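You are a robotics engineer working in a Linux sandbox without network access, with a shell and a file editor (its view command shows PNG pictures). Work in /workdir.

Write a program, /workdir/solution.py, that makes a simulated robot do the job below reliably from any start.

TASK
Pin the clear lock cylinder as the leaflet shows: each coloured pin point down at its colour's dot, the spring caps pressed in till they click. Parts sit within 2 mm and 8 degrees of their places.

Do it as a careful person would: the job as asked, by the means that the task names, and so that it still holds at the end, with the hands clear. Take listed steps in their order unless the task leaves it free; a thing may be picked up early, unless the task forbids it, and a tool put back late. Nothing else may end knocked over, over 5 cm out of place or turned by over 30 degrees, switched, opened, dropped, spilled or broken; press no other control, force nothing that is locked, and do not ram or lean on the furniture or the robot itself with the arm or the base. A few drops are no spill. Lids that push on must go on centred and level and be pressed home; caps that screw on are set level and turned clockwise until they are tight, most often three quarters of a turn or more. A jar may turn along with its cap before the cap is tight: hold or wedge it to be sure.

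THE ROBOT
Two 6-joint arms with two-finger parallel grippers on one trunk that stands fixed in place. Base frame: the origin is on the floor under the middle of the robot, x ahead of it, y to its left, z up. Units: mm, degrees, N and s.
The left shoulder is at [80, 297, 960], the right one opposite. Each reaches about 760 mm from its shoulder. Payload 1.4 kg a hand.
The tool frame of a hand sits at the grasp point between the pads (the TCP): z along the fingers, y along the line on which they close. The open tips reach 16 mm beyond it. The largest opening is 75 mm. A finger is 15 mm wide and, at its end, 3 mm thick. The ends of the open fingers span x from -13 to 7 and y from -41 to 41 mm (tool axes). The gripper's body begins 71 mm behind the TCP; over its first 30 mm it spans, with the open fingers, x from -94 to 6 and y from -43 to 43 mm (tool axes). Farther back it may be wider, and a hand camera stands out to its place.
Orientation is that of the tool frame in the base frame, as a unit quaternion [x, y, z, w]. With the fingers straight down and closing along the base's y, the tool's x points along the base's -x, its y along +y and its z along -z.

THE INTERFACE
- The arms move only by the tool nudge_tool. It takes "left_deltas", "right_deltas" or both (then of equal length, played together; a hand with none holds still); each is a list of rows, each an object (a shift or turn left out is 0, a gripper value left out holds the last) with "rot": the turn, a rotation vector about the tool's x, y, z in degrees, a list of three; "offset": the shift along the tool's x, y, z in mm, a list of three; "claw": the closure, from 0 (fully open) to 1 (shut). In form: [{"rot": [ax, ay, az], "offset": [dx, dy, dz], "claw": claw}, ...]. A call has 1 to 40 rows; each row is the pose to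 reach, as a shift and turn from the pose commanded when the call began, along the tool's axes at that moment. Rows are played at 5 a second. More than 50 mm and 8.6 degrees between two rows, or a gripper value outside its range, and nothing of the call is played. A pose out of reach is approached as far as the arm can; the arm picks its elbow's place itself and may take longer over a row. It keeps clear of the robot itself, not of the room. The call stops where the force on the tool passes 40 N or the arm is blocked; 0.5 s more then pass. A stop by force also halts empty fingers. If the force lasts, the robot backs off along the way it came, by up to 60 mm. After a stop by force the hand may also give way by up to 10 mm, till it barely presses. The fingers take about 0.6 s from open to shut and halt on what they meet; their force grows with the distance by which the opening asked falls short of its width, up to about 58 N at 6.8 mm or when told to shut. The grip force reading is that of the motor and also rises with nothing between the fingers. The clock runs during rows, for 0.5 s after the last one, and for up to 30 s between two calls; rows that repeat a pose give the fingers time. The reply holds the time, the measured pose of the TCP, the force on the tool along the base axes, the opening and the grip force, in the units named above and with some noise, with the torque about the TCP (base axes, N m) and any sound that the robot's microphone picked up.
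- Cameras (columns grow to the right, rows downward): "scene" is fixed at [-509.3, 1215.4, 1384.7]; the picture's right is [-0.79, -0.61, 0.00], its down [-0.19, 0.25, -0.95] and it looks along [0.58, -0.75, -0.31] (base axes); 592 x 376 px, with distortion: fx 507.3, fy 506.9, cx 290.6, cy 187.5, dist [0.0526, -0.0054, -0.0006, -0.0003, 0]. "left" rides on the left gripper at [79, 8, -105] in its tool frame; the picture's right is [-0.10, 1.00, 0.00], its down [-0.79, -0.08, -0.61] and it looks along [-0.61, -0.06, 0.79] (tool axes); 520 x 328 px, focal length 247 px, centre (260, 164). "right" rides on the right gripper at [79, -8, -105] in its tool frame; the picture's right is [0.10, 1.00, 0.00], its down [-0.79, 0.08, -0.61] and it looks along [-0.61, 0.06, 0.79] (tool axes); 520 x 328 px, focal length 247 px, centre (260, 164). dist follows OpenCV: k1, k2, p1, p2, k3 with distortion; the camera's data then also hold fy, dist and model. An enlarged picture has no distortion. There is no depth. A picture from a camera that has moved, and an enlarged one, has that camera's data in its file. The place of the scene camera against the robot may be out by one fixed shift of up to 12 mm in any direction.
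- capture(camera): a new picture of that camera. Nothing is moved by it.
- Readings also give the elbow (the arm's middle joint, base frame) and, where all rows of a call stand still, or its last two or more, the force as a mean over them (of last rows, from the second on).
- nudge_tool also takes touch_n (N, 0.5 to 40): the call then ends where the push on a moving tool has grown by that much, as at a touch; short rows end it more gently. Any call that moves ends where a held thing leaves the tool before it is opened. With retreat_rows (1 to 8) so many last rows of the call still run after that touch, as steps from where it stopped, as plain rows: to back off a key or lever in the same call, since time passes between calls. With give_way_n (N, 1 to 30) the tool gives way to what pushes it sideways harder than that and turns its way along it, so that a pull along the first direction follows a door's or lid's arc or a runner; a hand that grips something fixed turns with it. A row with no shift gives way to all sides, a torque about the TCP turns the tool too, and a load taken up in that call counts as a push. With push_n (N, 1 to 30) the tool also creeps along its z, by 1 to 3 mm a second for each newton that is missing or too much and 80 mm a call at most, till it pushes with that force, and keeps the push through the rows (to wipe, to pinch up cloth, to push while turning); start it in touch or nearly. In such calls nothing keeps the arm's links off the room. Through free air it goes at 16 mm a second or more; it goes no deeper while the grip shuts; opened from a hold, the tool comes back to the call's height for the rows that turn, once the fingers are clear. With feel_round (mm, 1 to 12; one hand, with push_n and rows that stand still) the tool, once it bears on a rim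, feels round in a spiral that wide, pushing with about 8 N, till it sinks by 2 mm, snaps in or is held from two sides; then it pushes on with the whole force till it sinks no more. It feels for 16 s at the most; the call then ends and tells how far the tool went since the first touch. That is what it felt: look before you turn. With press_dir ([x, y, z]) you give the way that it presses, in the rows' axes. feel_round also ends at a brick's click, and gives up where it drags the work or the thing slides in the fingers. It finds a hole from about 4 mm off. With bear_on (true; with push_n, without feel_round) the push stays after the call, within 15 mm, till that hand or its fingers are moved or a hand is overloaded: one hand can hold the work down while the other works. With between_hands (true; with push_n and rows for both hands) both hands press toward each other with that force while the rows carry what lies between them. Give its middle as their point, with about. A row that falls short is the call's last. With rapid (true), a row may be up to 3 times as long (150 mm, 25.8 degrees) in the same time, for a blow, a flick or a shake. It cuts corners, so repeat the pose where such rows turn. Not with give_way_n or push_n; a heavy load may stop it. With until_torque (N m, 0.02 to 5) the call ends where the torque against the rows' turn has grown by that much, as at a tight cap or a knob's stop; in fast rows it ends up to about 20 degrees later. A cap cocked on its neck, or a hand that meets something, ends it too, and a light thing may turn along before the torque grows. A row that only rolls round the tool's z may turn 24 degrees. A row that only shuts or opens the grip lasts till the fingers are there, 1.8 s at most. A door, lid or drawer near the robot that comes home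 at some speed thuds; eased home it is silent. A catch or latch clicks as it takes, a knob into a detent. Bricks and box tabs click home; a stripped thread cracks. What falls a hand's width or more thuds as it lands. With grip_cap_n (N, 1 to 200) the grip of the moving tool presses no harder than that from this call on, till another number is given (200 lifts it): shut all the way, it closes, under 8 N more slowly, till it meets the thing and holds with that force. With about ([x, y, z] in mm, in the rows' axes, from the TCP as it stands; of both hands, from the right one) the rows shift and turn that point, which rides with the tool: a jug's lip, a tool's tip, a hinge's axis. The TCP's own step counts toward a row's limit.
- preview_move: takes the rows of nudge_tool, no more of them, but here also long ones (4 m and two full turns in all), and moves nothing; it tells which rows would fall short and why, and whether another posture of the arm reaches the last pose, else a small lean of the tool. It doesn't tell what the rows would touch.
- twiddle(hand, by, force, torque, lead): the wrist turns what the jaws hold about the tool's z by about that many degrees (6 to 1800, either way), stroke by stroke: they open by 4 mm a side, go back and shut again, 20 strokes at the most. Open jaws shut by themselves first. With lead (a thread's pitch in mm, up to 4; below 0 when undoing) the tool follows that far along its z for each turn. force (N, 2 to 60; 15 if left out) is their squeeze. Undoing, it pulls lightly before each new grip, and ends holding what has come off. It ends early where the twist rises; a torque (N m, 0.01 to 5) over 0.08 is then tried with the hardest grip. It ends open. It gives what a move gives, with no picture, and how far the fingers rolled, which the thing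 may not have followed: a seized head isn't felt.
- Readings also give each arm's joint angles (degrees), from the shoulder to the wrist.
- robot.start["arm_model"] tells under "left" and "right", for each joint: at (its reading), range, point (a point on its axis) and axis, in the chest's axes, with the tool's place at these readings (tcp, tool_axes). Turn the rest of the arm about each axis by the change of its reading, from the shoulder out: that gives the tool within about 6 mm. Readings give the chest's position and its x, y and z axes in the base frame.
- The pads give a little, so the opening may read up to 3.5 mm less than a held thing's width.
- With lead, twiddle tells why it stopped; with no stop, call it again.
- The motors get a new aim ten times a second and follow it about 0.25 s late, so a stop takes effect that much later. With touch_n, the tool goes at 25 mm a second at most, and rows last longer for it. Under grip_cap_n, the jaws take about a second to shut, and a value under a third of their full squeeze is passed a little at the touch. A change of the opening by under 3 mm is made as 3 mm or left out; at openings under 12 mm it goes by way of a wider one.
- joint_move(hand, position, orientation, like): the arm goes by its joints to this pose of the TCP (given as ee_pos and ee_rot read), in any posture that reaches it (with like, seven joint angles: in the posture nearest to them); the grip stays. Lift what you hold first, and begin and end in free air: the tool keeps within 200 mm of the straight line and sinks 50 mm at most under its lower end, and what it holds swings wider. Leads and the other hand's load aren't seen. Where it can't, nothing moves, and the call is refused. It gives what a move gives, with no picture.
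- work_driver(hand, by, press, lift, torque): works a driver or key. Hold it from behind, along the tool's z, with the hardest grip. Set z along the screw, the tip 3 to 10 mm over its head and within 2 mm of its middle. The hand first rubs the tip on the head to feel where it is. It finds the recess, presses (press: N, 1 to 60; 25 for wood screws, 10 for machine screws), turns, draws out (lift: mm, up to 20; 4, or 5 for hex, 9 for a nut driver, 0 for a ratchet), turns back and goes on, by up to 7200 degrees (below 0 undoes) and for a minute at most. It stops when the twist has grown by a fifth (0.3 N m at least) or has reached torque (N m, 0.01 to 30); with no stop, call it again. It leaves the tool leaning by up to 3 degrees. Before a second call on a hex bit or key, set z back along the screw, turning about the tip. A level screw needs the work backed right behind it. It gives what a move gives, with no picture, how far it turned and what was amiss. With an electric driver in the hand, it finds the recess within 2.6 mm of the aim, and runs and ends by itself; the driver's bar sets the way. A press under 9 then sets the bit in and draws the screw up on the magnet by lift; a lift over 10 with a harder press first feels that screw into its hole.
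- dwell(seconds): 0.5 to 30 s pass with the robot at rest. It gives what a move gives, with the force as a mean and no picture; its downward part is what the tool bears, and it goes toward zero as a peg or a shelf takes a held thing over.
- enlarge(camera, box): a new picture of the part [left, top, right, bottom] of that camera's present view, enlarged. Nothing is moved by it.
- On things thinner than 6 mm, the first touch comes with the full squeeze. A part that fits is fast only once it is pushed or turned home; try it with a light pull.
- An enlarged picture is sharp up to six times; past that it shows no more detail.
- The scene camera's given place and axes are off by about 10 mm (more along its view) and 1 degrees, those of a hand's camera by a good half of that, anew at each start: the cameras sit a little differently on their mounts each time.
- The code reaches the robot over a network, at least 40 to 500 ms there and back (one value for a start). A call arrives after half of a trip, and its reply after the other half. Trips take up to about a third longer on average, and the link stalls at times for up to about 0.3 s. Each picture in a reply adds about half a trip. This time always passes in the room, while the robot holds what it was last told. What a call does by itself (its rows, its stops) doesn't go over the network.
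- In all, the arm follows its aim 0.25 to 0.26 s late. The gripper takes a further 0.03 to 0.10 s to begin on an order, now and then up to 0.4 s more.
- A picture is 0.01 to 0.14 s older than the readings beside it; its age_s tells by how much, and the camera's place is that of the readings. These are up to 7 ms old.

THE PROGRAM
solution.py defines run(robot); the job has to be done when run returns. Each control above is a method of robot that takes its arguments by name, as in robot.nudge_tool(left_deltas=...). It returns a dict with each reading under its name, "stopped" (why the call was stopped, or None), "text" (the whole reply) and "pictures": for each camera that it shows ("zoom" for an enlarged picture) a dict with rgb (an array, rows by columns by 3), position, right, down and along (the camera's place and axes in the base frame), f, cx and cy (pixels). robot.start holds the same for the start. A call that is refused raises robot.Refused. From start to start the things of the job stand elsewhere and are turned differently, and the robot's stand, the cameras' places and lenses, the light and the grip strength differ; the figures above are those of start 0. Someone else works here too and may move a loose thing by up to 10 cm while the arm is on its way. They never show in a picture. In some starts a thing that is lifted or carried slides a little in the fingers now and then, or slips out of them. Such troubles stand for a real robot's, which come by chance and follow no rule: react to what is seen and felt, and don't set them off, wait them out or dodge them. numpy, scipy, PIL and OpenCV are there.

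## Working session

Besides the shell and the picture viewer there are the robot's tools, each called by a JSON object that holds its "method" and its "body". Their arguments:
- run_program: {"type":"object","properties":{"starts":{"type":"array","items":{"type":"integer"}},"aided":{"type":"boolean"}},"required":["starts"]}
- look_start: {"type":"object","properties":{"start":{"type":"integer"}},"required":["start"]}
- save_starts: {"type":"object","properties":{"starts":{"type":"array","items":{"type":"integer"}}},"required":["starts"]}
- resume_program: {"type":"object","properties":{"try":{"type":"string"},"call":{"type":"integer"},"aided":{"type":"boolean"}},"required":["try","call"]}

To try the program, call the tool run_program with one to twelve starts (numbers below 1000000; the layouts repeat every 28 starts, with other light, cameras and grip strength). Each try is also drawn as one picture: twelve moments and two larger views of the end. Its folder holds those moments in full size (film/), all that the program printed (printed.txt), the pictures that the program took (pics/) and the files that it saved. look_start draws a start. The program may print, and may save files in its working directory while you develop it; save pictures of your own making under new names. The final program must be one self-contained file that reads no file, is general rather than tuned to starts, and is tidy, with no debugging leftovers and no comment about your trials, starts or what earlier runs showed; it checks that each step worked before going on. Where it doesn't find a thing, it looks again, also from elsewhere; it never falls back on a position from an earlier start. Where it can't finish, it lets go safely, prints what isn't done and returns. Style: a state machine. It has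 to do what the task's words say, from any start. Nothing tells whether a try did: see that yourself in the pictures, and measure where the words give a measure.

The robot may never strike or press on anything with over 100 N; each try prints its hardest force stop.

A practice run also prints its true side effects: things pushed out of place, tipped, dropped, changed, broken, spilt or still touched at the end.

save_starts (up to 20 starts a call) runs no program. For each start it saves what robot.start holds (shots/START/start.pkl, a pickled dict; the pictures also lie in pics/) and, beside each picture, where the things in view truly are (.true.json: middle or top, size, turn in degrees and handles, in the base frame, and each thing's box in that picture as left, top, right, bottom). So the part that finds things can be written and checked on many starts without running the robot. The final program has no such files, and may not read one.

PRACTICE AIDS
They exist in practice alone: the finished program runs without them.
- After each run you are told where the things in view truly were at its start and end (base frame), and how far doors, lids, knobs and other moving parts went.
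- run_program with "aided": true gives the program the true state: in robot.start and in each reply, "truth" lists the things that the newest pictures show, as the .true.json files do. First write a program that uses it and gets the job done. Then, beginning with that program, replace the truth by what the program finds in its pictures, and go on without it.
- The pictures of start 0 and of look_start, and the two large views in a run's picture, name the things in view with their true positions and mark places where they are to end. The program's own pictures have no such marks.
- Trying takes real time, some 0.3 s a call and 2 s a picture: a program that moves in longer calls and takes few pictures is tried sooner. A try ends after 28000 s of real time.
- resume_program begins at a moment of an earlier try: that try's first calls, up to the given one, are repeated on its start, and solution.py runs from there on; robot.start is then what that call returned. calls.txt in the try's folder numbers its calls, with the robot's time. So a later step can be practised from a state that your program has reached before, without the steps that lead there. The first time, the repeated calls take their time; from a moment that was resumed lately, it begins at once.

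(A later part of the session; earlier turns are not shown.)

```bash
cd /workdir && cat src/c_room.py src/d_arm.py
```

```text
# ---------------------------------------------------------------- the hand and the room round it

FULL_GAP = 75
FINGER_FACE = 6.3
FINGER_Z = np.array([-60, -50, -40, -13.7, 15.5])
FINGER_THICK = np.array([25, 23, 18.95, 8, 2.55])
FINGER_BACK = np.array([-94, -70, -52, -26, -3.])
FINGER_TIP = FINGER_Z[-1]


def hand_hulls(gap, margin):
    """Convex pieces of the hand, in tool axes."""
    hulls = [np.array(list(itertools.product((-94, 10), (-50, 50), (-58, -100))), float)]
    for side in (-1, 1):
        slices = [[(x, side * y, z + margin * (z == FINGER_TIP))
                   for x in (back - margin, FINGER_FACE + margin)
                   for y in (gap / 2 - margin, gap / 2 + thick + margin)]
                  for z, thick, back in zip(FINGER_Z, FINGER_THICK, FINGER_BACK)]
        hulls += [np.array(a + b) for a, b in zip(slices, slices[1:])]
    return hulls


def finger_edges(gap):
    """The fingers' outline as their own camera sees it."""
    edges = Edges()
    for side in (-1, 1):
        def at(z, share=1.):
            return FINGER_FACE, side * (gap / 2 + share * np.interp(z, FINGER_Z, FINGER_THICK)), z
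        edges.line(at(-40), at(-16), 14, [EX])
        edges.line(at(-12), at(13), 20, [EX])
        edges.line(at(14.5, .2), at(14.5, .7), 6, [EX])
    return edges.rows[:, :3]


@functools.cache
def hand_balls(gap):
    """Balls (x, y, z, radius) that fill the fingers, the gripper's body and the camera."""
    balls = []
    for z in (14.5, 11, 7, 2, -4, -11, -18, -26, -36, -48):
        radius = max(1.5, np.interp(z, FINGER_Z, FINGER_THICK) / 2)
        front, back = FINGER_FACE - radius, np.interp(z, FINGER_Z, FINGER_BACK) + radius
        for x in np.linspace(front, back, 2 + int((front - back) / (3 + radius))):
            balls += [(x, side * (gap / 2 + radius), z, radius) for side in (-1, 1)]
    balls += [(x, y, -70, 14) for x in (-2, -29, -56, -83) for y in (-44, -15, 15, 44)]
    balls += [(-44, 0, z, 42) for z in (-105, -140, -175)]
    balls += [(x, 0, -118, 14) for x in (10, 35, 60)] + [(87, y, -115, 20) for y in (-6, 6)]
    return np.array(balls)


def link_balls(root, q):
    """Balls that fill an arm's links, from the elbow to the wrist."""
    elbow, fore, _, wrist = (root @ link_frames(q))[2:, :3, 3]
    points = np.vstack([np.linspace(elbow, fore, 6), (fore + wrist) / 2])
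    return np.c_[points, np.full(len(points), 48)]


def body_rods(left, right):
    """The robot's beam and the arms' pedestals on it, given the shoulders' places."""
    across = unit(left - right)
    front = (left + right) / 2 + 55 * np.cross(across, EZ)
    return ([(front - down * EZ, across, 455, 35) for down in (125, 160)]
            + [(shoulder - 60 * EZ, EZ, 100, 58) for shoulder in (left, right)])


def carried(frames, balls):
    """Balls given in a frame, or in each of a stack of frames, as the kit sees them."""
    points = balls[:, :3] @ np.swapaxes(frames[..., :3, :3], -1, -2) + frames[..., None, :3, 3]
    return np.concatenate([points, np.broadcast_to(balls[:, 3:], points[..., :1].shape)], -1)


FIXTURES = [*HOLDER_BLOCKS, RACK_BLOCK, *POSTS, *[block(CRADLE_X, y, 30, 5, 17) for y in (-242, -145)],
            (BOARD[0], BOARD[2], 0, BOARD[1], BOARD[3], MAT_Z)]
HOUSING = [PLINTH, TOWER, block(LOCK_X, 40, 34, 64, 74), block(LOCK_X, 40, 26, 64, 86)]
LEAFLET_FOOT, LEAFLET_FACE = np.array([152, 0, 0]), unit([-.9, 0, .43])


def clearance(balls, rods=(), boxes=FIXTURES, far=30):
    """The least distance of each set of balls from bench, leaflet, lock, boxes and rods.

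    A rod is (middle, axis, half length, radius). Distances beyond far are not told apart.
    """
    def around(local, bounds):
        """For each of the bounds that some balls come near: its index, theirs, and their middles."""
        local = np.ascontiguousarray(local.T)
        low, high = (local - radii).min(1) - far, (local + radii).max(1) + far
        for k in np.nonzero(((bounds[:, 0] < high) & (bounds[:, 1] > low)).all(1))[0]:
            near = np.nonzero(local[2] - radii - far < bounds[k, 1, 2])[0]
            yield k, near, local.take(near, 1)

    points, radii = balls[..., :3].reshape(-1, 3), balls[..., 3].ravel()
    room = np.minimum(points[:, 2], (points - LEAFLET_FOOT) @ LEAFLET_FACE)
    for local, group in ((Lock.from_kit(points), HOUSING), (points, boxes)):
        corners = np.reshape(group, (-1, 2, 3))
        for k, near, some in around(local, corners):
            beyond = some - np.clip(some, *corners[k, :, :, None])
            room[near] = np.minimum(room[near], np.sqrt((beyond**2).sum(0)))
    if len(rods):
        middles, axes, halves, widths = map(np.array, zip(*rods))
        extents = halves[:, None] * np.abs(axes) + widths[:, None]
        for k, near, some in around(points, np.stack([middles - extents, middles + extents], 1)):
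            way = some - middles[k, :, None]
            along = np.abs(axes[k] @ way)
            across = np.sqrt(np.maximum((way**2).sum(0) - along**2, 0))
            beyond = np.maximum(along - halves[k], 0)**2 + np.maximum(across - widths[k], 0)**2
            room[near] = np.minimum(room[near], np.sqrt(beyond))
    return np.minimum((room - radii).reshape(balls.shape[:-1]).min(-1), far)
# ---------------------------------------------------------------- one arm

STIFFNESS = np.radians([80, 80, 80, 12, 12, 12])       # N m for each degree of a joint
FRICTION = np.array([.26, .28, .4, .5, .5, .42])       # degrees by which a joint trails its aim
WEIGHT = dict(core=3., key=1.1)


class Trouble(Exception):
    """A step did not work out."""


class Arm:
    """One arm with its camera: learns where the hand truly is and moves it in the kit's frame."""

    # What the arm's readings leave out: joint zeros, camera mount, shoulder place, sag,
    # play, and a remainder that fades as the joints move on.
    ZERO, MOUNT, SHOULDER, SAG, PLAY, REST = (slice(6 * k, 6 * k + 6) for k in range(6))
    USUAL = np.r_[np.zeros(18), 0, .05, .02, .5, .4, 0, -.17, -.05, 0, -.03, -.03, -.06, np.zeros(6)]
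    DOUBT = np.r_[.6, .6, .6, 3, 3, 3, 5, 5, 6, 1, 1, 1, 15, 15, 15, .4, .4, 4,
                  .001, .05, .1, .3, .3, .001, .08, .03, .03, .04, .04, .04,
                  .12, .05, .05, .1, .1, .1]

    def __init__(self, robot, name):
        self.robot, self.name = robot, name
        self.side = 1 if name == 'left' else -1
        start = robot.start
        first_joint = np.array(start['arm_model'][name]['point'][0]) * (1, 1, 0)
        self.shoulder = pose(at=np.round(start['chest position']) + first_joint)
        self.in_kit = None
        self.home = np.array([45 * self.side, 0, 100, 70, 0, 0.])
        self.errors, self.spread = self.USUAL.copy(), np.diag(self.DOUBT**2)
        self.way, self.lag, self.friction = np.zeros(6), np.zeros(6), FRICTION
        self.q = self.aim = self.joints(start)
        self.gap = start[name + '_finger_gap']
        self.reply = start
        picture = start['pictures'][name]
        axes = Rotation.from_matrix(np.array([picture[k] for k in ('right', 'down', 'along')]).T)
        self.mount = inv(self.read_pose(start)) @ pose(axes.as_matrix(), picture['position'])
        self.wide = View(picture)
        self.knows_fingers = False
        self.held = None                            # the part in the fingers, in the tool's frame
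        self.lost = None                            # the last one, where it left them unasked
        self.shunned = []                           # poses of the tool in which a step has failed
        self.sounds = ''
        self.other = None

    # ---- readings

    def read_pose(self, reply):
        return pose(Rotation.from_quat(reply[self.name + '_ee_rot']).as_matrix(),
                    reply[self.name + '_ee_pos'])

    def joints(self, reply):
        """The joint angles, made finer by the tool's pose in the same reply."""
        a, s = reply[self.name + '_joint angles'], self.side
        q = np.array([-s * a[0], a[1], a[3], a[4], s * (a[5] - 90), -s * a[6]])
        model, read = self.shoulder @ forward(q), self.read_pose(reply)
        weight = 1 / np.array([.08, .08, .08, .04, .04, .04])
        miss = weight * np.r_[read[:3, 3] - model[:3, 3], turn_of(read @ inv(model))]
        slopes = jacobian(q) * weight[:, None]
        return q + np.linalg.solve(slopes.T @ slopes + np.eye(6) / .035**2, slopes.T @ miss)

    def note(self, reply):
        q = self.joints(reply)
        moved = q - self.q
        self.way = np.clip(self.way + moved * (np.abs(moved) > .04) / .15, -1, 1)
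        keep = np.ones(len(self.errors))
        keep[self.REST] = np.exp(-.003 - np.abs(moved) / 3 - np.abs(moved).max() / 20)
        self.errors = self.errors * keep
        self.spread = self.spread * np.outer(keep, keep) + np.diag((1 - keep**2) * self.DOUBT**2)
        self.q, self.gap, self.reply = q, reply[self.name + '_finger_gap'], reply
        self.sounds += str(reply.get('heard') or '')
        self.friction = FRICTION + (0, .07, 0, 0, 0, 0) * np.abs(gravity_torque(q))
        self.lag = self.aim + self.droop(q) - q

    def strain(self):
        """How far each joint is held off its aim, beyond what friction explains."""
        return self.lag - np.clip(self.lag, -1.3 * self.friction, 1.3 * self.friction)

    def give(self, q, point, force):
        """How far the joints yield to a force (N, in the kit's axes) on a point of the tool."""
        return np.degrees(force @ self.root[:3, :3] @ jacobian(q, point)[:3]) / 1000 / STIFFNESS

    def droop(self, q):
        if self.held is None or self.held.small:
            return np.zeros(6)
        return self.give(q, self.held.middle, -WEIGHT[self.held.kind] * EZ)

    # ---- where the hand truly is

    def bent(self, q, errors, torque):
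        return (q + errors[self.ZERO] + errors[self.SAG] * torque + errors[self.PLAY] * self.way
                + errors[self.REST] - .07 * self.strain())

    def camera(self, errors=None, torque=None):
        errors = self.errors if errors is None else errors
        torque = gravity_torque(self.q) if torque is None else torque
        return (self.in_kit @ twist(errors[self.SHOULDER]) @ forward(self.bent(self.q, errors, torque))
                @ self.mount @ twist(errors[self.MOUNT]))

    @property
    def root(self):
        return self.in_kit @ twist(self.errors[self.SHOULDER])

    @property
    def lens(self):
        """The camera's pose in the tool's frame."""
        return self.mount @ twist(self.errors[self.MOUNT])

    def tool(self, q=None):
        """The true pose of the tool, now or at other joint readings."""
        q = self.q if q is None else q
        return self.root @ forward(self.bent(q, self.errors, gravity_torque(q)))

    def load(self):
        """The held part in the kit's frame."""
        return self.held.moved(self.tool())

    def solve(self, tool):
        """The joint readings at which the tool truly has a pose (roughly, for a stack of poses)."""
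        q = inverse(inv(self.root) @ tool)
        near = q - self.errors[self.ZERO] if q.ndim == 1 and not np.isnan(q).any() else self.q
        return q - self.bent(0, self.errors, gravity_torque(near))

    def camera_slopes(self):
        torque = gravity_torque(self.q)
        back = inv(self.camera(torque=torque))
        steps = np.array([back @ self.camera(self.errors + .001 * e, torque)
                          for e in np.eye(len(self.errors))])
        return np.c_[steps[:, :3, 3], np.degrees(steps[:, (2, 0, 1), (1, 2, 0)])].T / .001

    def learn(self, seen, information):
        """Takes a camera pose, found with this much information, into the arm's errors."""
        noise = inv(information + 1e-6 * np.eye(6)) + np.diag([.1, .1, .1, .02, .02, .02])**2
        before = self.errors
        for _ in range(3):
            slopes, step = self.camera_slopes(), inv(self.camera()) @ seen
            miss = np.r_[step[:3, 3], turn_of(step)]
            gain = self.spread @ slopes.T @ inv(slopes @ self.spread @ slopes.T + noise)
            self.errors = before + gain @ (miss + slopes @ (self.errors - before))
            if norm(miss) < 3:
                break
        self.spread = self.spread - gain @ slopes @ self.spread
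        self.spread = (self.spread + self.spread.T) / 2

    # ---- looking

    def view_of(self, picture):
        margin = 1 if self.knows_fingers else 8
        hidden = [apply(inv(self.lens), hull) for hull in hand_hulls(self.gap, margin)]
        return View(picture, None if self.in_kit is None else self.camera(), hidden)

    def snap(self):
        return self.view_of(self.robot.capture(camera=self.name)['pictures'][self.name])

    def enlarge(self, pixel, times):
        half = self.wide.size / times / 2
        middle = np.clip(pixel, half, self.wide.size - half)
        box = np.rint(np.r_[middle - half, middle + half]).astype(int).tolist()
        return self.view_of(self.robot.enlarge(camera=self.name, box=box)['pictures']['zoom'])

    def panorama(self):
        """The whole view at twice the detail, put together from its enlarged quarters."""
        w, h = (self.wide.size // 2).tolist()
        tiles = [[self.robot.enlarge(camera=self.name, box=[x, y, x + w, y + h])['pictures']['zoom']
                  for x in (0, w)] for y in (0, h)]
        whole = joined(*[joined(upper['rgb'], lower['rgb']) for upper, lower in zip(*tiles)])
        return self.view_of(dict(tiles[0][0], rgb=whole))

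    def close_up(self, point, span):
        """An enlarged view, span mm high, round a point."""
        wide = self.wide
        wide.camera = self.camera()
        return self.enlarge(wide.project(point), np.clip(wide.size[1] / span / wide.scale(point), 1.2, 6))

    def locate(self, views, rods=()):
        """Corrects the hand's place by views taken just now; tells whether they matched the kit."""
        slopes, camera = self.camera_slopes(), self.camera()
        spread = slopes @ self.spread @ slopes.T + np.diag([.15, .15, .15, .03, .03, .03])**2
        for widen, enough in ((1, .4), (12, .52)):
            x, information, self.match, lock = fit_camera(views, camera, spread * widen, rods, .3 * widen)
            if self.match > enough:
                break
        else:
            return False
        if widen > 1:
            self.spread[self.REST, self.REST] += widen * np.diag(self.DOUBT[self.REST]**2)
        unbiased = x + np.linalg.solve(information + 1e-3 * np.eye(6), inv(spread * widen) @ x)
        self.learn(camera @ twist(unbiased), information)
        Lock.frame = lock
        for view in views:
            view.camera = self.camera()
        return True

    def learn_fingers(self):
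        """Finds how the camera sits on the hand from the fingers' outline, open and shut."""
        views = []
        for gap in (FULL_GAP, 20):
            self.grip(gap)
            views.append(self.enlarge((260, 185), 2.2))
            views[-1].free[:], views[-1].gap = 1, self.gap
        spread = self.spread[self.MOUNT, self.MOUNT]
        x, information, self.match = fit_edges(
            views, lambda eye, x, view: finger_edges(view.gap),
            lambda x, view: inv(self.mount @ twist(self.errors[self.MOUNT] + x)), spread)
        if self.match > .5:
            noise = inv(information + 1e-6 * np.eye(6)) + np.diag([.3, .1, .3, .02, .02, .02])**2
            gain = self.spread[:, self.MOUNT] @ inv(spread + noise)
            self.errors = self.errors + self.spread[:, self.MOUNT] @ inv(spread) @ x
            self.spread = self.spread - gain @ self.spread[self.MOUNT]
            self.knows_fingers = True

    # ---- moving

    def anchor(self):
        """Makes the present pose the commanded one, so that the aim is known exactly."""
        here = self.shoulder @ forward(self.q)
        self.aim = self.q
        try:
            self.note(self.robot.joint_move(
                hand=self.name, position=here[:3, 3].tolist(),
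                orientation=Rotation.from_matrix(here[:3, :3]).as_quat().tolist(),
                like=self.reply[self.name + '_joint angles']))
        except self.robot.Refused:
            pass

    def play(self, aims, gap=None, **options):
        """Sends joint aims as rows, the fingers going to gap at the end; tells whether all were played."""
        aims = [row for a, b in zip([self.aim, *aims], aims)
                for row in np.linspace(a, b, 2 + int(stride(forward(a), forward(b)) / 45))[1:]]
        for first in range(0, len(aims), 40):
            batch, back = aims[first:first + 40], inv(forward(self.aim))
            steps = [back @ forward(aim) for aim in batch]
            rows = [dict(rot=turn_of(s).tolist(), offset=s[:3, 3].tolist()) for s in steps]
            if gap is not None and first + 40 >= len(aims):
                for row in rows[-3:]:
                    row['claw'] = float(np.clip(1 - gap / FULL_GAP, 0, 1))
            reply = self.robot.nudge_tool(**{self.name + '_deltas': rows}, **options)
            self.aim = batch[-1]
            self.note(reply)
            self.other.note(reply)
            cut_short = reply['stopped'] or 'short by' in reply['text']
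            if cut_short:
                self.anchor()
            if self.held and self.gap < 2:
                self.lost, self.held = self.load(), None
                raise Trouble(f'the {self.lost.kind} slipped out of the fingers')
            if cut_short:
                return False
        return True

    def follow(self, path, gap=None, push=np.zeros(6)):
        """Takes the joints along a path, aiming past it by what friction holds them back."""
        aims, at = [], self.q
        lead = np.clip(self.lag / self.friction, -.5, .5)
        path = np.array(path)
        moving = np.abs(path - at).max(0) > .03
        for k, q in enumerate(path):
            ahead = path[min(k + 1, len(path) - 1)] - at
            lead = np.where(moving & (np.abs(ahead) > .01), np.sign(ahead), lead)
            aims.append(q - self.droop(q) + lead * self.friction + push)
            at = q
        return self.play(aims, gap)

    def travel(self, *stations, gap=None, pace=30):
        """Goes by the joints through other joint readings, easing in and out."""
        corners = np.vstack([np.linspace(a, b, 7)[:-1] for a, b in zip([self.q, *stations], stations)]
                            + [stations[-1]])
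        poses = [forward(q) for q in corners]
        gone = np.cumsum([0, *map(stride, poses, poses[1:])])
        marks = gone[-1] * eased(gone[-1] / pace)
        return self.follow(np.array([np.interp(marks, gone, joint) for joint in corners.T]).T, gap)

    def route(self, goal, room):
        """Stations on a free way to other joint readings; room(q) is the clearance along a path."""
        ends = min(room(self.q[None])[0], 14), min(room(goal[None])[0], 14)
        best, widest = [goal], -np.inf
        for lift, lower, home in [(0, 0, 0), (40, 0, 0), (0, 40, 0), (40, 40, 0), (100, 40, 0),
                                  (40, 100, 0), (160, 0, 0), (0, 160, 0), (160, 50, 0),
                                  (50, 160, 0), (160, 160, 0), (160, 160, 1)]:
            stations = [*self.risen(self.q, lift), *[self.home] * home,
                        *self.risen(goal, lower)[::-1], goal]
            path = np.vstack([np.linspace(a, b, 3 + int(np.abs(a - b).max() / 2))
                              for a, b in zip([self.q, *stations], stations)])
            tips = np.array([forward(q)[:3, 3] for q in path])
            wanted = np.minimum(14, np.minimum(ends[0] - 1.5 + .1 * norm(tips - tips[0]),
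                                               ends[1] - 1.5 + .1 * norm(tips - tips[-1])))
            spare = (room(path) - wanted).min()
            if spare > widest:
                best, widest = stations, spare
            if spare >= 0:
                break
        if widest < -8:
            raise Trouble(f'no free way for the {self.name} hand')
        return best

    def risen(self, q, height):
        """Joint readings on the way up from others, drawing in where the arm is too short."""
        stations, tool = [], forward(q)
        for _ in range(0, height, 20):
            tool = shifted(tool, 20 * EZ)
            for _ in range(12):
                if joint_room(inverse(tool)) > 0:
                    q = inverse(tool)
                    break
                tool = shifted(tool, -4 * unit(tool[:3, 3] * (1, 1, 0)))
            else:
                q = np.clip(q - (0, 2.5, 0, 0, 0, 0), JOINT_LOW, JOINT_HIGH)
                tool = forward(q)
            stations.append(q)
        return stations

    def balls(self):
        """The whole arm as it stands, for the other arm to keep clear of."""
        return np.vstack([carried(self.tool(), hand_balls(self.gap)[-41:]),
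                          carried(self.tool(), np.array([[-10, 0, -12, 22 + self.gap / 3]])),
                          link_balls(self.root, self.q)])

    def glide(self, goal, pace=12, gap=None, push=np.zeros(6)):
        """Takes the tool along a straight line to a pose."""
        here = self.tool()
        rows = max(norm(goal[:3, 3] - here[:3, 3]) / pace, norm(turn_of(inv(here) @ goal)) / 4)
        path = [self.solve(between(here, goal, s)) for s in eased(rows)]
        if joint_room(np.array(path)).min() < -2.5:
            raise Trouble(f'the {self.name} hand cannot reach')
        return self.follow(path, gap, push)

    def miss(self, goal, point):
        here = self.tool()
        return np.r_[apply(goal, point) - apply(here, point), turn_of(goal @ inv(here))]

    def trim(self, goal, point=(0, 0, 0), within=(.6, .6, 1.2), turned=1.2, tries=6):
        """Works a point of the tool to its goal with the few joints that serve best.

        A joint at rest jumps when it breaks free, so each one that moves adds some scatter.
        """
        weight = 1 / np.r_[within, np.broadcast_to(turned, 3)]
        extra = np.zeros(6)
        for _ in range(tries):
            miss = self.miss(goal, point) * weight
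            if np.abs(miss).max() < 1:
                return True
            axes = np.kron(np.eye(2), self.root[:3, :3])
            step = fewest_joints(axes @ jacobian(self.q, point) * weight[:, None], miss,
                                 .17 * self.friction)
            before, way = self.q, np.sign(step)
            extra = np.where(extra * way > 0, extra, 0)
            resting = np.clip(self.lag, -.5 * self.friction, .5 * self.friction)
            aim = self.q - self.droop(self.q) + np.where(way, step + way * self.friction + extra, resting)
            if not self.play([aim - .5 * step, aim - .15 * step, aim]):
                return False
            extra += np.where((self.q - before) * way < .3 * np.abs(step), .2 * way * self.friction, 0)
        return np.abs(self.miss(goal, point) * weight).max() < 1

    def lean(self, rest, point, forces):
        """From the aim rest, leans a point of the tool on what it touches with each force in turn."""
        return self.play([rest + self.give(self.q, point, force) for force in forces])

    def grip(self, gap, force=200):
        self.play([self.aim], gap, grip_cap_n=force)


def stride(a, b):
    """The size of a step between two poses in mm, a degree counting as six."""
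    return max(norm(a[:3, 3] - b[:3, 3]), 6 * norm(turn_of(inv(a) @ b)))


def eased(rows):
    """Shares of a way that would take so many rows at full pace, with a soft start and end."""
    count = int(np.ceil(rows)) + 3
    speed = np.minimum(1, np.minimum(np.arange(1, count + 1) / 2.5, np.arange(count, 0, -1) / 4.5))
    return np.cumsum(speed) / speed.sum()


def fewest_joints(slopes, miss, scatter):
    """The joint step with the least expected miss, counting each moved joint's scatter."""
    best, least = None, np.inf
    for chosen in list(itertools.product((0, 1), repeat=6))[1:]:
        used = slopes * chosen
        step = np.linalg.solve(used.T @ used + .02 * np.eye(6), used.T @ miss)
        stuck = np.abs(step) < 1.2 * scatter
        cost = ((miss - used @ step)**2).sum() + ((used * scatter * (1 + stuck))**2).sum()
        if cost < least:
            best, least = step, cost
    return best


def sweeping(push, toward):
    """Forces that keep up a push while a sideways force grows, weaving from side to side."""
    share = np.linspace(0, 1, 13)[:, None]
    weave = .6 * np.sin(5 * np.pi * share) * np.cross(unit(push), toward)
    return [*(push + (.3 + .7 * share) * (toward + weave)), 1.5 * push, 1.5 * push]
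```

```bash
cd /workdir && cat src/e_parts.py src/f_find.py
```

```text
# ---------------------------------------------------------------- the loose parts
# A part's frame lies at the end that goes in first; z runs to its other end. For core and key,
# y is the side that must be up.

PROFILES = {colour: [(0, 2.5), (4, 6), (length - .8, 6), (length, 5.2)]
            for colour, length in PIN_LENGTH.items()}
PROFILES.update(driver=[(0, 4.5), (1.5, 6), (18.5, 6), (20, 4.5)],
                cap=[(0, 5.1), (20, 5.1), (20.9, 6), (26, 6), (26, 8), (36, 8), (37, 7)],
                core=[(0, 22), (2.5, 24.7), (128, 24.7), (128, 28), (146, 28)])
CAP_SHANK = 26
COIL_R, COIL_PITCH, COILS, WIRE_R = 4.7, 3.23, 6, .55
STOWED = dict(key=(KEY_X, -82, 44.8), core=(CRADLE_X, -131, 40.2))
SEATED = dict(key=(LOCK_X, 98.4, 58.8), core=(LOCK_X, 104.2, 58.8))
TRAVEL = dict(core=128, key=140)            # from the first touch to the seat
NOSE = dict(core=(0, 0, 0), key=(0, -10, 0))
BUTT = dict(core=(0, 17, 146), key=(0, -4.7, 199.5))
SHEAR_Z, CAP_HOME_Z = 83, 104.1
KEYWAY = (3.6, -18.3, 8.3)                  # half width, floor and roof
KEY_HALF, KEY_SHOULDER, KEY_LENGTH = 3, 140, 199.5
BOW, BOW_R = np.array([0, -4.7, 172.5]), 27
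KEY_LINES = [((-17.4, 6), (-17.4, 140)), ((6.8, 122), (6.8, 140)), ((12.3, 140), (12.3, 151)),
             ((-21.7, 140), (12.3, 140)), ((-17.4, 6), (-13, 0)), ((-13, 0), (-7.4, 0)),
             ((-7.4, 0), (-1.4, 6))]
ALONG_BORE = turn([90, 0, 0])


def round_edges(profile, eye):
    """The rims and flanks of a turned part that an eye sees."""
    edges = Edges()
    corners = np.array([(profile[0][0], 0), *profile, (profile[-1][0], 0)], float)
    normals = unit(np.diff(corners, axis=0))[:, ::-1] * (-1, 1)
    facing = np.arctan2(eye[1], eye[0])

    def outward(a):
        return np.stack([np.cos(facing + a), np.sin(facing + a), 0 * a], -1)

    for k, (z, radius) in enumerate(corners[1:-1]):
        out = outward(np.linspace(0, 2 * np.pi, int(14 + 1.5 * radius), endpoint=False))
        edges.add(z * EZ + radius * out, np.cross(EZ, out),
                  [up * EZ + side * out for up, side in normals[k:k + 2]])
    for (z, radius), (end, next_radius) in zip(profile, profile[1:]):
        if radius == next_radius and norm(eye[:2]) > radius:
            for out in outward(np.arccos(radius / norm(eye[:2])) * np.array([-1, 1])):
                edges.line(z * EZ + radius * out, end * EZ + radius * out,
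                           int(min(end - z, 20 + (end - z) / 2) / 1.5), [eye])
    return unhidden(edges.facing(eye), profile, eye)


def unhidden(rows, profile, eye):
    """Those edges that a turned body doesn't hide from the eye."""
    heights, radii = np.transpose(profile)
    ahead = rows[:, :1] + unit(eye - rows[:, :1]) * radii.max() * np.linspace(.1, 5, 30)[:, None]
    return rows[~(norm(ahead[..., :2]) < np.interp(ahead[..., 2], heights, radii, 0, 0) - .15).any(1)]


def cap_edges(eye):
    """The brass plug, and the near side of its spring, which is wound left-handed."""
    edges, plug = Edges(), PROFILES['cap'][1:]
    turns = np.linspace(0, COILS, 14 * COILS)[:, None]
    out = np.cos(2 * np.pi * turns) * EX - np.sin(2 * np.pi * turns) * EY
    wire = COIL_R * out + (WIRE_R + COIL_PITCH * turns) * EZ
    along = COIL_PITCH * EZ - 2 * np.pi * COIL_R * np.cross(EZ, out)
    near = out @ unit(eye * (1, 1, 0)) > -.3
    for side in (-WIRE_R, WIRE_R):
        edges.add((wire + side * unit(np.cross(along, eye - wire)))[near], along[near], [eye])
    return np.vstack([round_edges(plug, eye), unhidden(edges.facing(eye), plug, eye)])


def core_edges(eye):
    edges, (half, floor, roof) = Edges(), KEYWAY
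    slot = [(-half, floor, 146), (half, floor, 146), (half, roof, 146), (-half, roof, 146)]
    for a, b, count in zip(slot, slot[1:] + slot, (5, 20, 5, 20)):
        edges.line(a, b, count, [EZ])
    for side in (-1, 1):
        edges.line((1.5 * side, 28, 132), (1.5 * side, 28, 144), 12, [EY])
    return np.vstack([round_edges(PROFILES['core'], eye), edges.facing(eye)])


def key_edges(eye):
    """The key's outline, but for its cuts, which differ from lock to lock."""
    edges, side = Edges(), np.sign(eye[0]) * EX
    for a, b in KEY_LINES:
        count = 4 + int(norm(np.subtract(a, b)) / 4)
        edges.line(KEY_HALF * side + (0, *a), KEY_HALF * side + (0, *b), count, [side])
    edges.circle(KEY_HALF * side + BOW + 13 * EZ, 7, side, 20)
    a = np.radians(np.arange(-135, 136, 6))[:, None]
    out = np.cos(a) * EZ + np.sin(a) * EY
    for face in (side, -side):
        edges.add(KEY_HALF * face + BOW + BOW_R * out, np.cross(EX, out), [face, out])
    for (a, b), out in zip(KEY_LINES[1:3] + KEY_LINES[5:], (EY, EY, -EZ, EY - EZ)):
        edges.line((0, *a) - KEY_HALF * side, (0, *b) - KEY_HALF * side, 6, [out])
    return edges.facing(eye)


class Part:
    """A part and its pose: in the kit's frame while loose, the tool's while held, then the lock's."""

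    def __init__(self, kind, frame):
        self.kind, self.frame = kind, frame
        self.small = kind not in ('core', 'key')
        self.length = KEY_LENGTH if kind == 'key' else PROFILES[kind][-1][0]

    @classmethod
    def at(cls, kind, middle, axis):
        part = cls(kind, pose(turn([0, 0, heading(axis) + 90]) @ turn([angle(axis, EZ), 0, 0]), middle))
        part.frame = shifted(part.frame, -part.length / 2 * part.axis)
        return part

    @property
    def axis(self):
        return self.frame[:3, 2]

    @property
    def tip(self):
        return self.frame[:3, 3]

    @property
    def middle(self):
        return self.tip + self.length / 2 * self.axis

    def moved(self, frame):
        return Part(self.kind, frame @ self.frame)

    def reversed(self):
        return Part.at(self.kind, self.middle, -self.axis)

    def edges(self, eye):
        special = dict(core=core_edges, key=key_edges, cap=cap_edges).get(self.kind)
        return special(eye) if special else round_edges(PROFILES[self.kind], eye)

    def rods(self):
        if self.kind == 'key':
            return ([(apply(self.frame, BOW), self.frame[:3, 0], KEY_HALF, BOW_R)]
                    + [(apply(self.frame, (0, y, 75)), self.axis, 75, 4) for y in (-13, -5, 3)])
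        profile = PROFILES[self.kind]
        return [(self.tip + (z + end) / 2 * self.axis, self.axis, (end - z) / 2, max(radius, other))
                for (z, radius), (end, other) in zip(profile, profile[1:]) if end > z]

    def balls(self):
        """Balls that roughly fill the part, in its own frame."""
        if self.kind == 'key':
            return np.array([(0, y, z, 4) for y in (-13, 3) for z in range(4, 200, 12)]
                            + [(0, -28, BOW[2], 4)])
        profile = np.array(PROFILES[self.kind])
        return np.array([(0, 0, z, np.interp(z, *profile.T))
                         for z in np.linspace(profile[1, 1], self.length - profile[-2, 1], 5)])

    def fit(self, views, spread, about=None, hidden=screened):
        """The part moved to match the views, and the share of its edges that were found.

        spread is the covariance of its shift and turn in its own axes, about a point of it.
        """
        pivot = pose(at=self.length / 2 * EZ if about is None else about)
        if self.small:
            spread = block_diag(spread[:5, :5], 25**2)

        def stepped(x):
            return self.frame @ pivot @ twist([*x[:5], 0] if self.small else x) @ inv(pivot)

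        def spun(spin):
            def tried(x):
                return stepped(x) @ pose(turn(self.small * (spin + x[5]) * EZ))

            def outline(eye, x, view):
                rows = self.edges(eye)
                return rows[~hidden(apply(tried(x), rows[:, 0]), view.eye)]

            x, _, share = fit_edges(views, outline, lambda x, view: inv(view.camera) @ tried(x), spread, slack=.9)
            return Part(self.kind, stepped(x)), share

        return max(map(spun, range(0, 360, 72 if self.kind == 'cap' else 360)), key=lambda fit: fit[1])


def rods_of(parts):
    return [rod for part in parts for rod in part.rods()]


def in_chamber(kind, k):
    """A pin or cap as it sits in a chamber once the key is in."""
    z = SHEAR_Z - PIN_LENGTH.get(kind, 0) if kind != 'cap' else CAP_HOME_Z
    return Part(kind, pose(at=(LOCK_X, CHAMBERS[k], z)))


def squared(held):
    """A part, given in the tool's frame, as the shutting pads centre it and turn it square."""
    if not held.small:
        return held
    along = np.clip((9 * EZ - held.tip) @ held.axis, 0, held.length)
    pinched = held.tip + along * held.axis
    axis = unit(held.axis * ((0, 1, 0) if abs(held.axis[1]) > .9 else (1, 0, 1)))
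    return Part(held.kind, pose(swing(held.axis, axis), pinched * (1, 0, 1)) @ shifted(held.frame, -pinched))
# ---------------------------------------------------------------- finding the parts

TINTS = dict(red=(1, .38, .35), yellow=(1, .87, .3), green=(.48, 1, .57), orange=(1, .63, .33),
             blue=(.35, .54, 1), purple=(.79, .48, 1), driver=(1, .93, .86), cap=(1, .78, .35))
SIGHTS = dict(core=((120, 100), (10, 80)), key=((170, 90), (40, 90)))     # close-ups: where, how wide


def complex_of(pixels):
    return np.ascontiguousarray(pixels, np.float32).view(np.complex64)[..., 0]


def pixels_of(numbers):
    return np.ascontiguousarray(numbers, np.complex64)[..., None].view(np.float32)


def grain(view):
    """How the edges run in a picture, as doubled angles; near 1 in size where one stands out."""
    image = np.sqrt(view.smooth())
    field = ((cv2.Sobel(image, -1, 1, 0) + 1j * cv2.Sobel(image, -1, 0, 1))**2).sum(2)
    field = pixels_of(field / (np.abs(field) + 4 + .2 * cv2.blur(np.abs(field), (9, 9))))
    return cv2.blur(field, (45, 45)) - cv2.GaussianBlur(field, (0, 0), .8)


@functools.cache
def stencil(kind):
    """A turned part's outline: points and steps (along it, to its side, toward the eye), and
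    for each the end that must face the eye for it to show."""
    profile, rows = PROFILES[kind], []
    if kind == 'cap':
        rows += [(z, side, 2, 0, 2, 0, 0) for z in range(1, 20, 2) for side in (-3, 0, 3)]
        rows += [(31.5, side, 7, 5, 0, 0, 0) for side in (-3.5, 0, 3.5)]
        profile = profile[2:]
    for (z, radius), (end, other) in zip(profile, profile[1:]):
        count = min(int((end - z) / 3), 12)
        rows += [(z + s * (end - z), side * (radius + s * (other - radius)), 0,
                  (end - z) / count, side * (other - radius) / count, 0, 0)
                 for s in (np.arange(count) + .5) / max(count, 1) for side in (-1, 1)]
    rims = dict(driver=[(.8, 5.5, -1), (19.2, 5.5, 1)], cap=[(20, 5.5, -9), (36.2, 7.8, 1)],
                core=[(1, 24, -1), (128, 28, 0), (146, 28, 1)])
    for z, radius, end in rims.get(kind, [(1.5, 4, -1), (profile[-1][0] - .4, 5.8, 1)]):
        count = 12 if radius < 10 else 24
        for a in (np.arange(count) + .5) * 2 * np.pi / count:
            out = radius * np.array([np.cos(a), np.sin(a)])
            rows.append((z, *out, 0, *(out[::-1] * (-1, 1) * 2 * np.pi / count), end * (a > np.pi)))
    rows = np.array(rows, np.float32)
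    rows[:, 0] -= profile[-1][0] / 2
    return rows[:, :3].T, rows[:, 3:6].T, rows[:, 6]


def out_of_sight(points, eye):
    return screened(points, eye, [RACK_BLOCK])


def in_sight(view, points, margin=8, hidden=out_of_sight):
    seen = view.shows(view.project(points), margin)
    seen[seen] = ~hidden(points[seen], view.eye)
    return seen


def likeness(views, grains, kind, middles, axes):
    """For each pose of a part, how well its outline matches the views that show it (about 0 to 1)."""
    if len(middles) > 6000:
        return np.concatenate([likeness(views, grains, kind, middles[k:k + 6000], axes[k:k + 6000])
                               for k in range(0, len(middles), 6000)])
    points, steps, ends = stencil(kind)
    total, count = np.zeros(len(middles)), np.full(len(middles), .7)
    for view, field in zip(views, grains):
        seen = in_sight(view, middles)
        middle, axis = middles[seen], axes[seen]
        side = unit(np.cross(axis, view.eye - middle))
        centre = complex_of(view.project(middle))[:, None]
        spans = np.stack([axis, side, np.cross(side, axis)], 1)
        depths = ((spans @ view.camera[:3, 2]) * view.scale(middle)[:, None] / view.f).astype(np.float32)
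        spans = (complex_of(view.project(middle[:, None] + spans)) - centre) * (1 + depths)
        at = spans @ points / (1 + depths @ points)
        along = spans @ steps - at * (depths @ steps)
        facing = np.sign(((view.eye - middle) * axis).sum(1))[:, None]
        along *= (ends == 0) | (ends == facing)
        length = np.abs(along) + 1e-6
        found = complex_of(sample(field, pixels_of(centre + at)))
        total[seen] += ((found * along.conj()**2).real / length).sum(1) / length.sum(1)
        count[seen] += 1
    return total / count * (1.2 if kind == 'cap' else 1)


def terrain(points):
    """The height of what a small part would rest on under each point."""
    height = ground(points).astype(float)
    for local, boxes in ((points, [*HOLDER_BLOCKS, RACK_BLOCK]), (Lock.from_kit(points), [PLINTH])):
        for box in boxes:
            height[((local[..., :2] > box[:2]) & (local[..., :2] < box[3:5])).all(-1)] = box[5]
    return height


def resting(kind, spots, yaws, slopes):
    """Middles and axes of a part that lies at the spots, sloping more or less over any step."""
    part = Part(kind, pose())
    along, radii = part.balls()[:, 2] - part.length / 2, part.balls()[:, 3]
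    flat = np.stack([np.cos(yaws), np.sin(yaws), 0 * yaws], -1)
    under = terrain(spots[:, None] + 1.2 * along[:, None] * flat[:, None])
    rise = (under[:, -1] - under[:, 0]) * slopes + radii[-1] - radii[0]
    axes = unit(flat + rise[:, None] / (along[-1] - along[0] + 5) * EZ)
    return np.c_[spots[:, :2], (under + radii - along * axes[:, 2:]).max(1)], axes


def sunk(kind, middles, axes):
    """How far each pose would have the part stuck in the bench or a fixture, or an end afloat."""
    part, upright = Part(kind, pose()), np.abs(axes[:, 2]) > .98
    balls = np.tile(part.balls()[[[0, 1], [3, 4]]], (len(middles), 1, 1, 1))
    balls[..., :3] = middles[:, None, None] + (balls[..., 2:3] - part.length / 2) * axes[:, None, None]
    room = np.sort(clearance(balls, far=8))
    afloat = np.where(upright, room[:, 0], room[:, 1] - 6 * np.abs(axes[:, 2]))
    in_holder = upright & (norm(middles[:, None, :2] - HOLDERS).min(1) < 2)
    return (np.maximum(-room[:, 0] - 1.2, 0) + np.maximum(afloat - 1.5, 0) / 2) * ~in_holder


def peaks(points, scores, apart, count):
    """Indices of the best points that keep a distance from each other."""
    order, found = np.argsort(-scores)[:20000], []
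    while len(order) and len(found) < count:
        found.append(order[0])
        order = order[norm(points[order] - points[order[0]]) > apart]
    return np.array(found, int)


def climb(score, middles, axes, shift, tilt, rng, draws):
    """Improves each pose by ever finer random steps; returns the poses and their scores."""
    rows = np.arange(len(middles))
    for width in .65**np.arange(6):
        steps = width * rng.normal(size=(2, len(rows), draws, 3))
        steps[:, :, 0] = 0
        moved, tilted = middles[:, None] + shift * steps[0], unit(axes[:, None] + tilt * steps[1])
        scores = score(moved.reshape(-1, 3), tilted.reshape(-1, 3)).reshape(-1, draws)
        best = scores.argmax(1)
        middles, axes = moved[rows, best], tilted[rows, best]
    return middles, axes, scores.max(1)


def busy_spots(views, grains, spots):
    """Those of the spots round which the views show edges that run in several directions."""
    total, count = np.zeros(len(spots)), np.full(len(spots), .3)
    for view, field in zip(views, grains):
        mixed = cv2.blur(norm(field), (35, 35)) - norm(cv2.blur(field, (35, 35)))
        seen = in_sight(view, spots)
        total[seen] += sample(mixed, view.project(spots[seen]))
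        count[seen] += 1
    return spots[total / count > .045]


def white_of(view):
    """The colour that the grey mat has in a view."""
    pixels = view.project(np.mgrid[-150:130:12, -290:330:12, MAT_Z:MAT_Z + 1].reshape(3, -1).T)
    mat = sample(view.rgb, pixels)[view.shows(pixels)] + 1.
    mat = mat / mat.max(1, keepdims=True)
    mat = mat[mat.min(1) > .75]
    return np.median(mat, 0) if len(mat) > 5 else np.ones(3)


def tints(views, clouds, hidden=out_of_sight):
    """The colour of each cloud of points, brightness aside; glare counts for little."""
    total = np.full((len(clouds), 3), 1e-6)
    for view in views:
        rgb = sample(view.rgb, view.project(clouds)) + 1.
        weight = np.interp(rgb.max(2), (15, 60, 240, 254), (.03, 1, 1, .03))
        weight *= in_sight(view, clouds.reshape(-1, 3), 2, hidden).reshape(weight.shape)
        rgb /= white_of(view)
        total += (rgb * (weight / rgb.max(2))[..., None]).sum(1)
    return total / total.max(1, keepdims=True)


def discord(views, kind, middles, axes, hidden=out_of_sight):
    """How far the colour that the views show at each pose is from the kind's own."""
    cloud = np.random.default_rng(0).uniform(-2.5, 2.5, (16, 3))
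    seen = 1 - tints(views, (middles + (PROFILES[kind][-1][0] / 2 - 7) * axes)[:, None] + cloud, hidden)
    wanted = 1 - np.array(TINTS[kind])
    depth = np.clip(seen @ wanted / (wanted @ wanted), *((0, 2.5) if kind == 'driver' else (.5, 1.4)))
    return norm(seen - depth[:, None] * wanted)


class Search:
    """Looks for loose parts in a set of views."""

    def __init__(self, views):
        self.views, self.rng = views, np.random.default_rng(0)
        self.fine = [grain(view) for view in views]
        self.coarse, self.broad = ([cv2.GaussianBlur(field, (0, 0), blur) for field in self.fine]
                                   for blur in (1.8, 5))

    def score(self, kind, middles, axes):
        unlikely = 0
        if kind != 'core':
            perched = (terrain(middles) > MAT_Z) & (axes[:, 2] < .98)
            unlikely = .05 * sunk(kind, middles, axes) + .07 * perched
        return likeness(self.views, self.fine, kind, middles, axes) - unlikely

    def lying(self, kind, spots, turns, count):
        """The most promising ways for a part to lie at the spots."""
        yaws = (np.arange(turns) + self.rng.random((len(spots), 1))) * 2 * np.pi / turns
        middles, axes = resting(kind, np.repeat(spots, turns, 0), yaws.ravel(),
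                                self.rng.uniform(.3, 1.6, yaws.size))
        scores = likeness(self.views, self.broad if kind == 'core' else self.coarse, kind, middles, axes)
        best = peaks(middles + 6 * axes, scores, 6, count)
        return middles[best], axes[best]

    def refine(self, kind, middles, axes, shift, tilt):
        """The best few of many rough poses, made exact, as (score, part)."""
        score = functools.partial(self.score, kind)
        for draws, kept in ((30, 20), (150, 12)):
            middles, axes, scores = climb(score, middles, axes, shift, tilt, self.rng, draws)
            if kind != 'core':
                scores -= 1.2 * np.maximum(discord(self.views, kind, middles, axes) - .06, 0)
            best = peaks(middles + 6 * axes, scores, 4, kept)
            middles, axes, scores = middles[best], axes[best], scores[best]
        return [(value, Part.at(kind, middle, axis)) for value, middle, axis in zip(scores, middles, axes)]

    def small(self, kinds, spots):
        """Candidates for pins and caps at the spots, as (score, part)."""
        spots, found, lying = busy_spots(self.views, self.fine, spots), [], {}
        for kind in kinds if len(spots) else []:
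            length = PROFILES[kind][-1][0]
            shape = kind if kind == 'cap' else 'driver' if length < 24 else 'orange'
            if shape not in lying:
                lying[shape] = self.lying(shape, spots, *((18, 250) if kind == 'cap' else (9, 60)))
            middles, axes = lying[shape]
            if kind in PIN_LENGTH:
                middles, axes = np.tile(middles, (2, 1)), np.vstack([axes, -axes])
            found += self.refine(kind, middles, axes, 2, np.array([.15, .15, .25]))
            middles = np.c_[spots[:, :2], ground(spots) + length / 2]
            axes = np.tile(-EZ if kind == 'cap' else EZ, (len(spots), 1))
            best = peaks(middles, likeness(self.views, self.coarse, kind, middles, axes), 8, 30)
            found += self.refine(kind, middles[best], axes[best], np.array([1, 1, 0]), 0)
        return found

    def stowed(self):
        """Candidates for the key in its stand, the core in its cradle and caps in their rack."""
        parts = [Part(kind, pose(ALONG_BORE, at)) for kind, at in STOWED.items()]
        parts += [Part('cap', pose(at=(x, y, RACK_Z - CAP_SHANK))) for x, y in RACK]
        fits = [part.fit(self.views, np.diag([.5, .5, .5, 1, 1, 1])**2) for part in parts]
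        return [(share - .25, part) for part, share in fits]

    def core(self, spots):
        """Candidates for the core, each rolled so that its mark lies where the views show red."""
        middles, axes = self.lying('core', spots, 48, 100)
        middles, axes = np.vstack([middles, middles - 18 * axes]), np.tile(axes, (2, 1))
        rolls = np.array([pose(turn(roll * EZ)) for roll in range(-100, 101, 2)])
        stripe, found = np.array([(0, 28, z, 0) for z in range(133, 144)], float), []
        for score, core in self.refine('core', middles, axes, 3, .07)[:4]:
            seen = tints(self.views, carried(core.frame @ rolls, stripe)[..., :3])
            redness = seen[:, 0] - seen[:, 1] + .5 * seen[:, 2]
            redness -= cv2.blur(redness, (1, 15)).ravel()
            core = Part('core', core.frame @ rolls[redness.argmax()])
            core, share = core.fit(self.views, np.diag([1.5, 1.5, 1.5, 2, 2, 4])**2)
            found.append(((score + share + redness.max()) / 3.2, core))
        return found

    def candidates(self, kinds, middle, reach):
        """Candidates for parts of these kinds within reach of a place."""
        fine, coarse = (spots[norm((spots - middle)[:, :2]) < reach] for spots in map(bench_spots, (3, 6)))
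        found = self.stowed() + self.small([kind for kind in kinds if kind in TINTS], fine)
        return found + self.core(coarse[coarse[:, 1] < -40]) if 'core' in kinds else found


def bench_spots(step):
    return np.mgrid[BENCH_FRONT - 30:150:step, -520:470:step, 18:19].reshape(3, -1).T.astype(float)


def sights_of(part):
    """The close-ups that a part is measured in, as (point, span)."""
    return [(part.tip + z * part.axis, span)
            for z, span in SIGHTS.get(part.kind, [(part.length / 2, part.length + 20)])]


def refit(part, views, shift, hidden=screened):
    """Fits a part that may be off by shift mm, keeping it on what it stands or lies on."""
    def fit(guess, *doubt):
        return guess.fit(views, np.diag(doubt)**2, hidden=hidden)

    if not part.small:
        return fit(part, shift, shift / 2, shift, .5, 1, 2)
    if abs(part.axis[2]) > .98:
        return fit(part, shift, shift, .2, .3, .3, .1)
    leaning = fit(part, shift, .7, shift, 3, 3 * shift, .1)
    if abs(part.axis[2]) > .25 or np.ptp(terrain(apply(part.frame, part.balls()[:, :3]))):
        return leaning
    middles, axes = resting(part.kind, part.middle[None], np.radians([heading(part.axis)]), 1)
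    flat = fit(Part.at(part.kind, middles[0], axes[0]), shift, .2, shift, .7, 3 * shift, .1)
    return flat if flat[1] > leaning[1] - .08 else leaning


def best_fit(part, fit, guesses, good):
    """What fit(guess, shift) makes of a part's pose or, where that is clearly better, of other guesses."""
    def merit(result):
        found, share = result
        return share - min(.002 * (angle(found.axis, part.axis) + norm(found.middle - part.middle)), .05)

    usual = fit(part, 1.5)
    if usual[1] > good:
        return usual
    results = [fit(guess, 2.5) for guess in guesses]
    for kept in (5, 3, 2):
        results += [fit(found, 1.5) for found, _ in sorted(results, key=merit)[-kept:]]
    best = max(results, key=merit)
    return best if merit(best) > merit(usual) + .04 else usual


def confirm(part, views, rods):
    """The part as close-ups show it near the place where it is thought to be, or None."""
    def hidden(points, eye):
        return screened(points, eye) | behind_rods(points, eye, rods)

    def fit(guess, shift):
        ways = [guess] + [guess.reversed()] * (part.kind in PIN_LENGTH)
        return max((refit(way, views, shift, hidden) for way in ways), key=lambda result: result[1])

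    middle, yaws = pose(at=part.middle), (-12, 12) if part.small and abs(part.axis[2]) < .98 else ()
    steps = [(*turn(a * EZ) @ (far, 0, 0), 0, 0, yaw)
             for far, yaw in [(4, 0), (8, 0), *[(4, yaw) for yaw in yaws]] for a in range(0, 360, 60)]
    found, share = best_fit(part, fit, [part.moved(middle @ twist(step) @ inv(middle)) for step in steps], .72)
    if share > .45 and not (part.small and discord(views, part.kind, found.middle[None], found.axis) > .25):
        return found


def fit_in_hand(held, tool, views):
    """A held part's pose in the tool's frame, or None; it may have slid and turned between the pads."""
    def fit(guess, shift):
        axes, doubt = np.kron(np.eye(2), guess.frame[:3, :3]), np.diag([shift, .6, shift, 1, 4, 1])
        found, share = guess.moved(tool).fit(views, axes.T @ doubt**2 @ axes, apply(inv(guess.frame), 9 * EZ))
        return found.moved(inv(tool)), share

    pads = pose(at=9 * EZ)
    slips = [(x, 0, z, 0, tilt, 0) for tilt in (0, -6, 6, -12, 12, -20, 20, -30, 30, -42, 42)
             for x, z in ((-2, -1.5), (2, 1.5))] + [(x, 0, .7 * x, 0, 0, 0) for x in (-10, -6, 6, 10)]
    found, share = best_fit(held, fit, [held.moved(pads @ twist(slip) @ inv(pads)) for slip in slips], .78)
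    return found if share > .4 else None


def seen_in_lock(part, views):
    """Whether the views show a pin or cap in its place, through the clear housing."""
    def plated(points, eye):
        x0, y0, _, x1, y1, top = TOWER
        plates = (x0, y0, top - 2, x1, y1, top), (x0, y0, 0, x1, y0 + 2, top), (x0, y1 - 2, 0, x1, y1, top)
        return behind(Lock.from_kit(points), Lock.from_kit(eye), plates)

    def but_top(points, eye):
        return plated(points, eye) | (points[:, 2] < points[:, 2].max() - 2.5)

    found, share = part.moved(Lock.frame).fit(views, np.diag([.3, .3, .8, .3, .3, 1])**2, hidden=but_top)
    return share > .55 and discord(views, part.kind, found.middle[None], found.axis, plated)[0] < .22


def dot_colours(views):
    """The colours of the dots in the chambers' order, and by how much that beats the next best."""
    disc = np.random.default_rng(0).uniform(-2.3, 2.3, (20, 3)) * (1, 1, 0)
    seen = unit(1 - tints(views, Lock.to_kit([(DOT_X, y, DOT_Z) for y in CHAMBERS])[:, None] + disc))
    ranked = sorted((sum(norm(dot - unit(1 - np.array(TINTS[colour]))) for dot, colour in zip(seen, order)),
                     order) for order in itertools.permutations(PIN_LENGTH))
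    return ranked[0][1], ranked[1][0] - ranked[0][0]


def overlap(a, b):
    ours, theirs = (carried(part.frame, part.balls()) for part in (a, b))
    return (norm(ours[:, None, :3] - theirs[:, :3]) < .65 * (ours[:, 3:] + theirs[:, 3])).any()


def select(candidates, wanted, known, least):
    """The best candidates that fill the wanted numbers of each kind without overlapping."""
    wanted, chosen = collections.Counter(wanted), []
    for score, part in sorted(candidates, key=lambda entry: -entry[0]):
        if score > least and wanted[part.kind] and not any(overlap(part, other) for other in known + chosen):
            wanted[part.kind] -= 1
            chosen.append(part)
    return chosen
```

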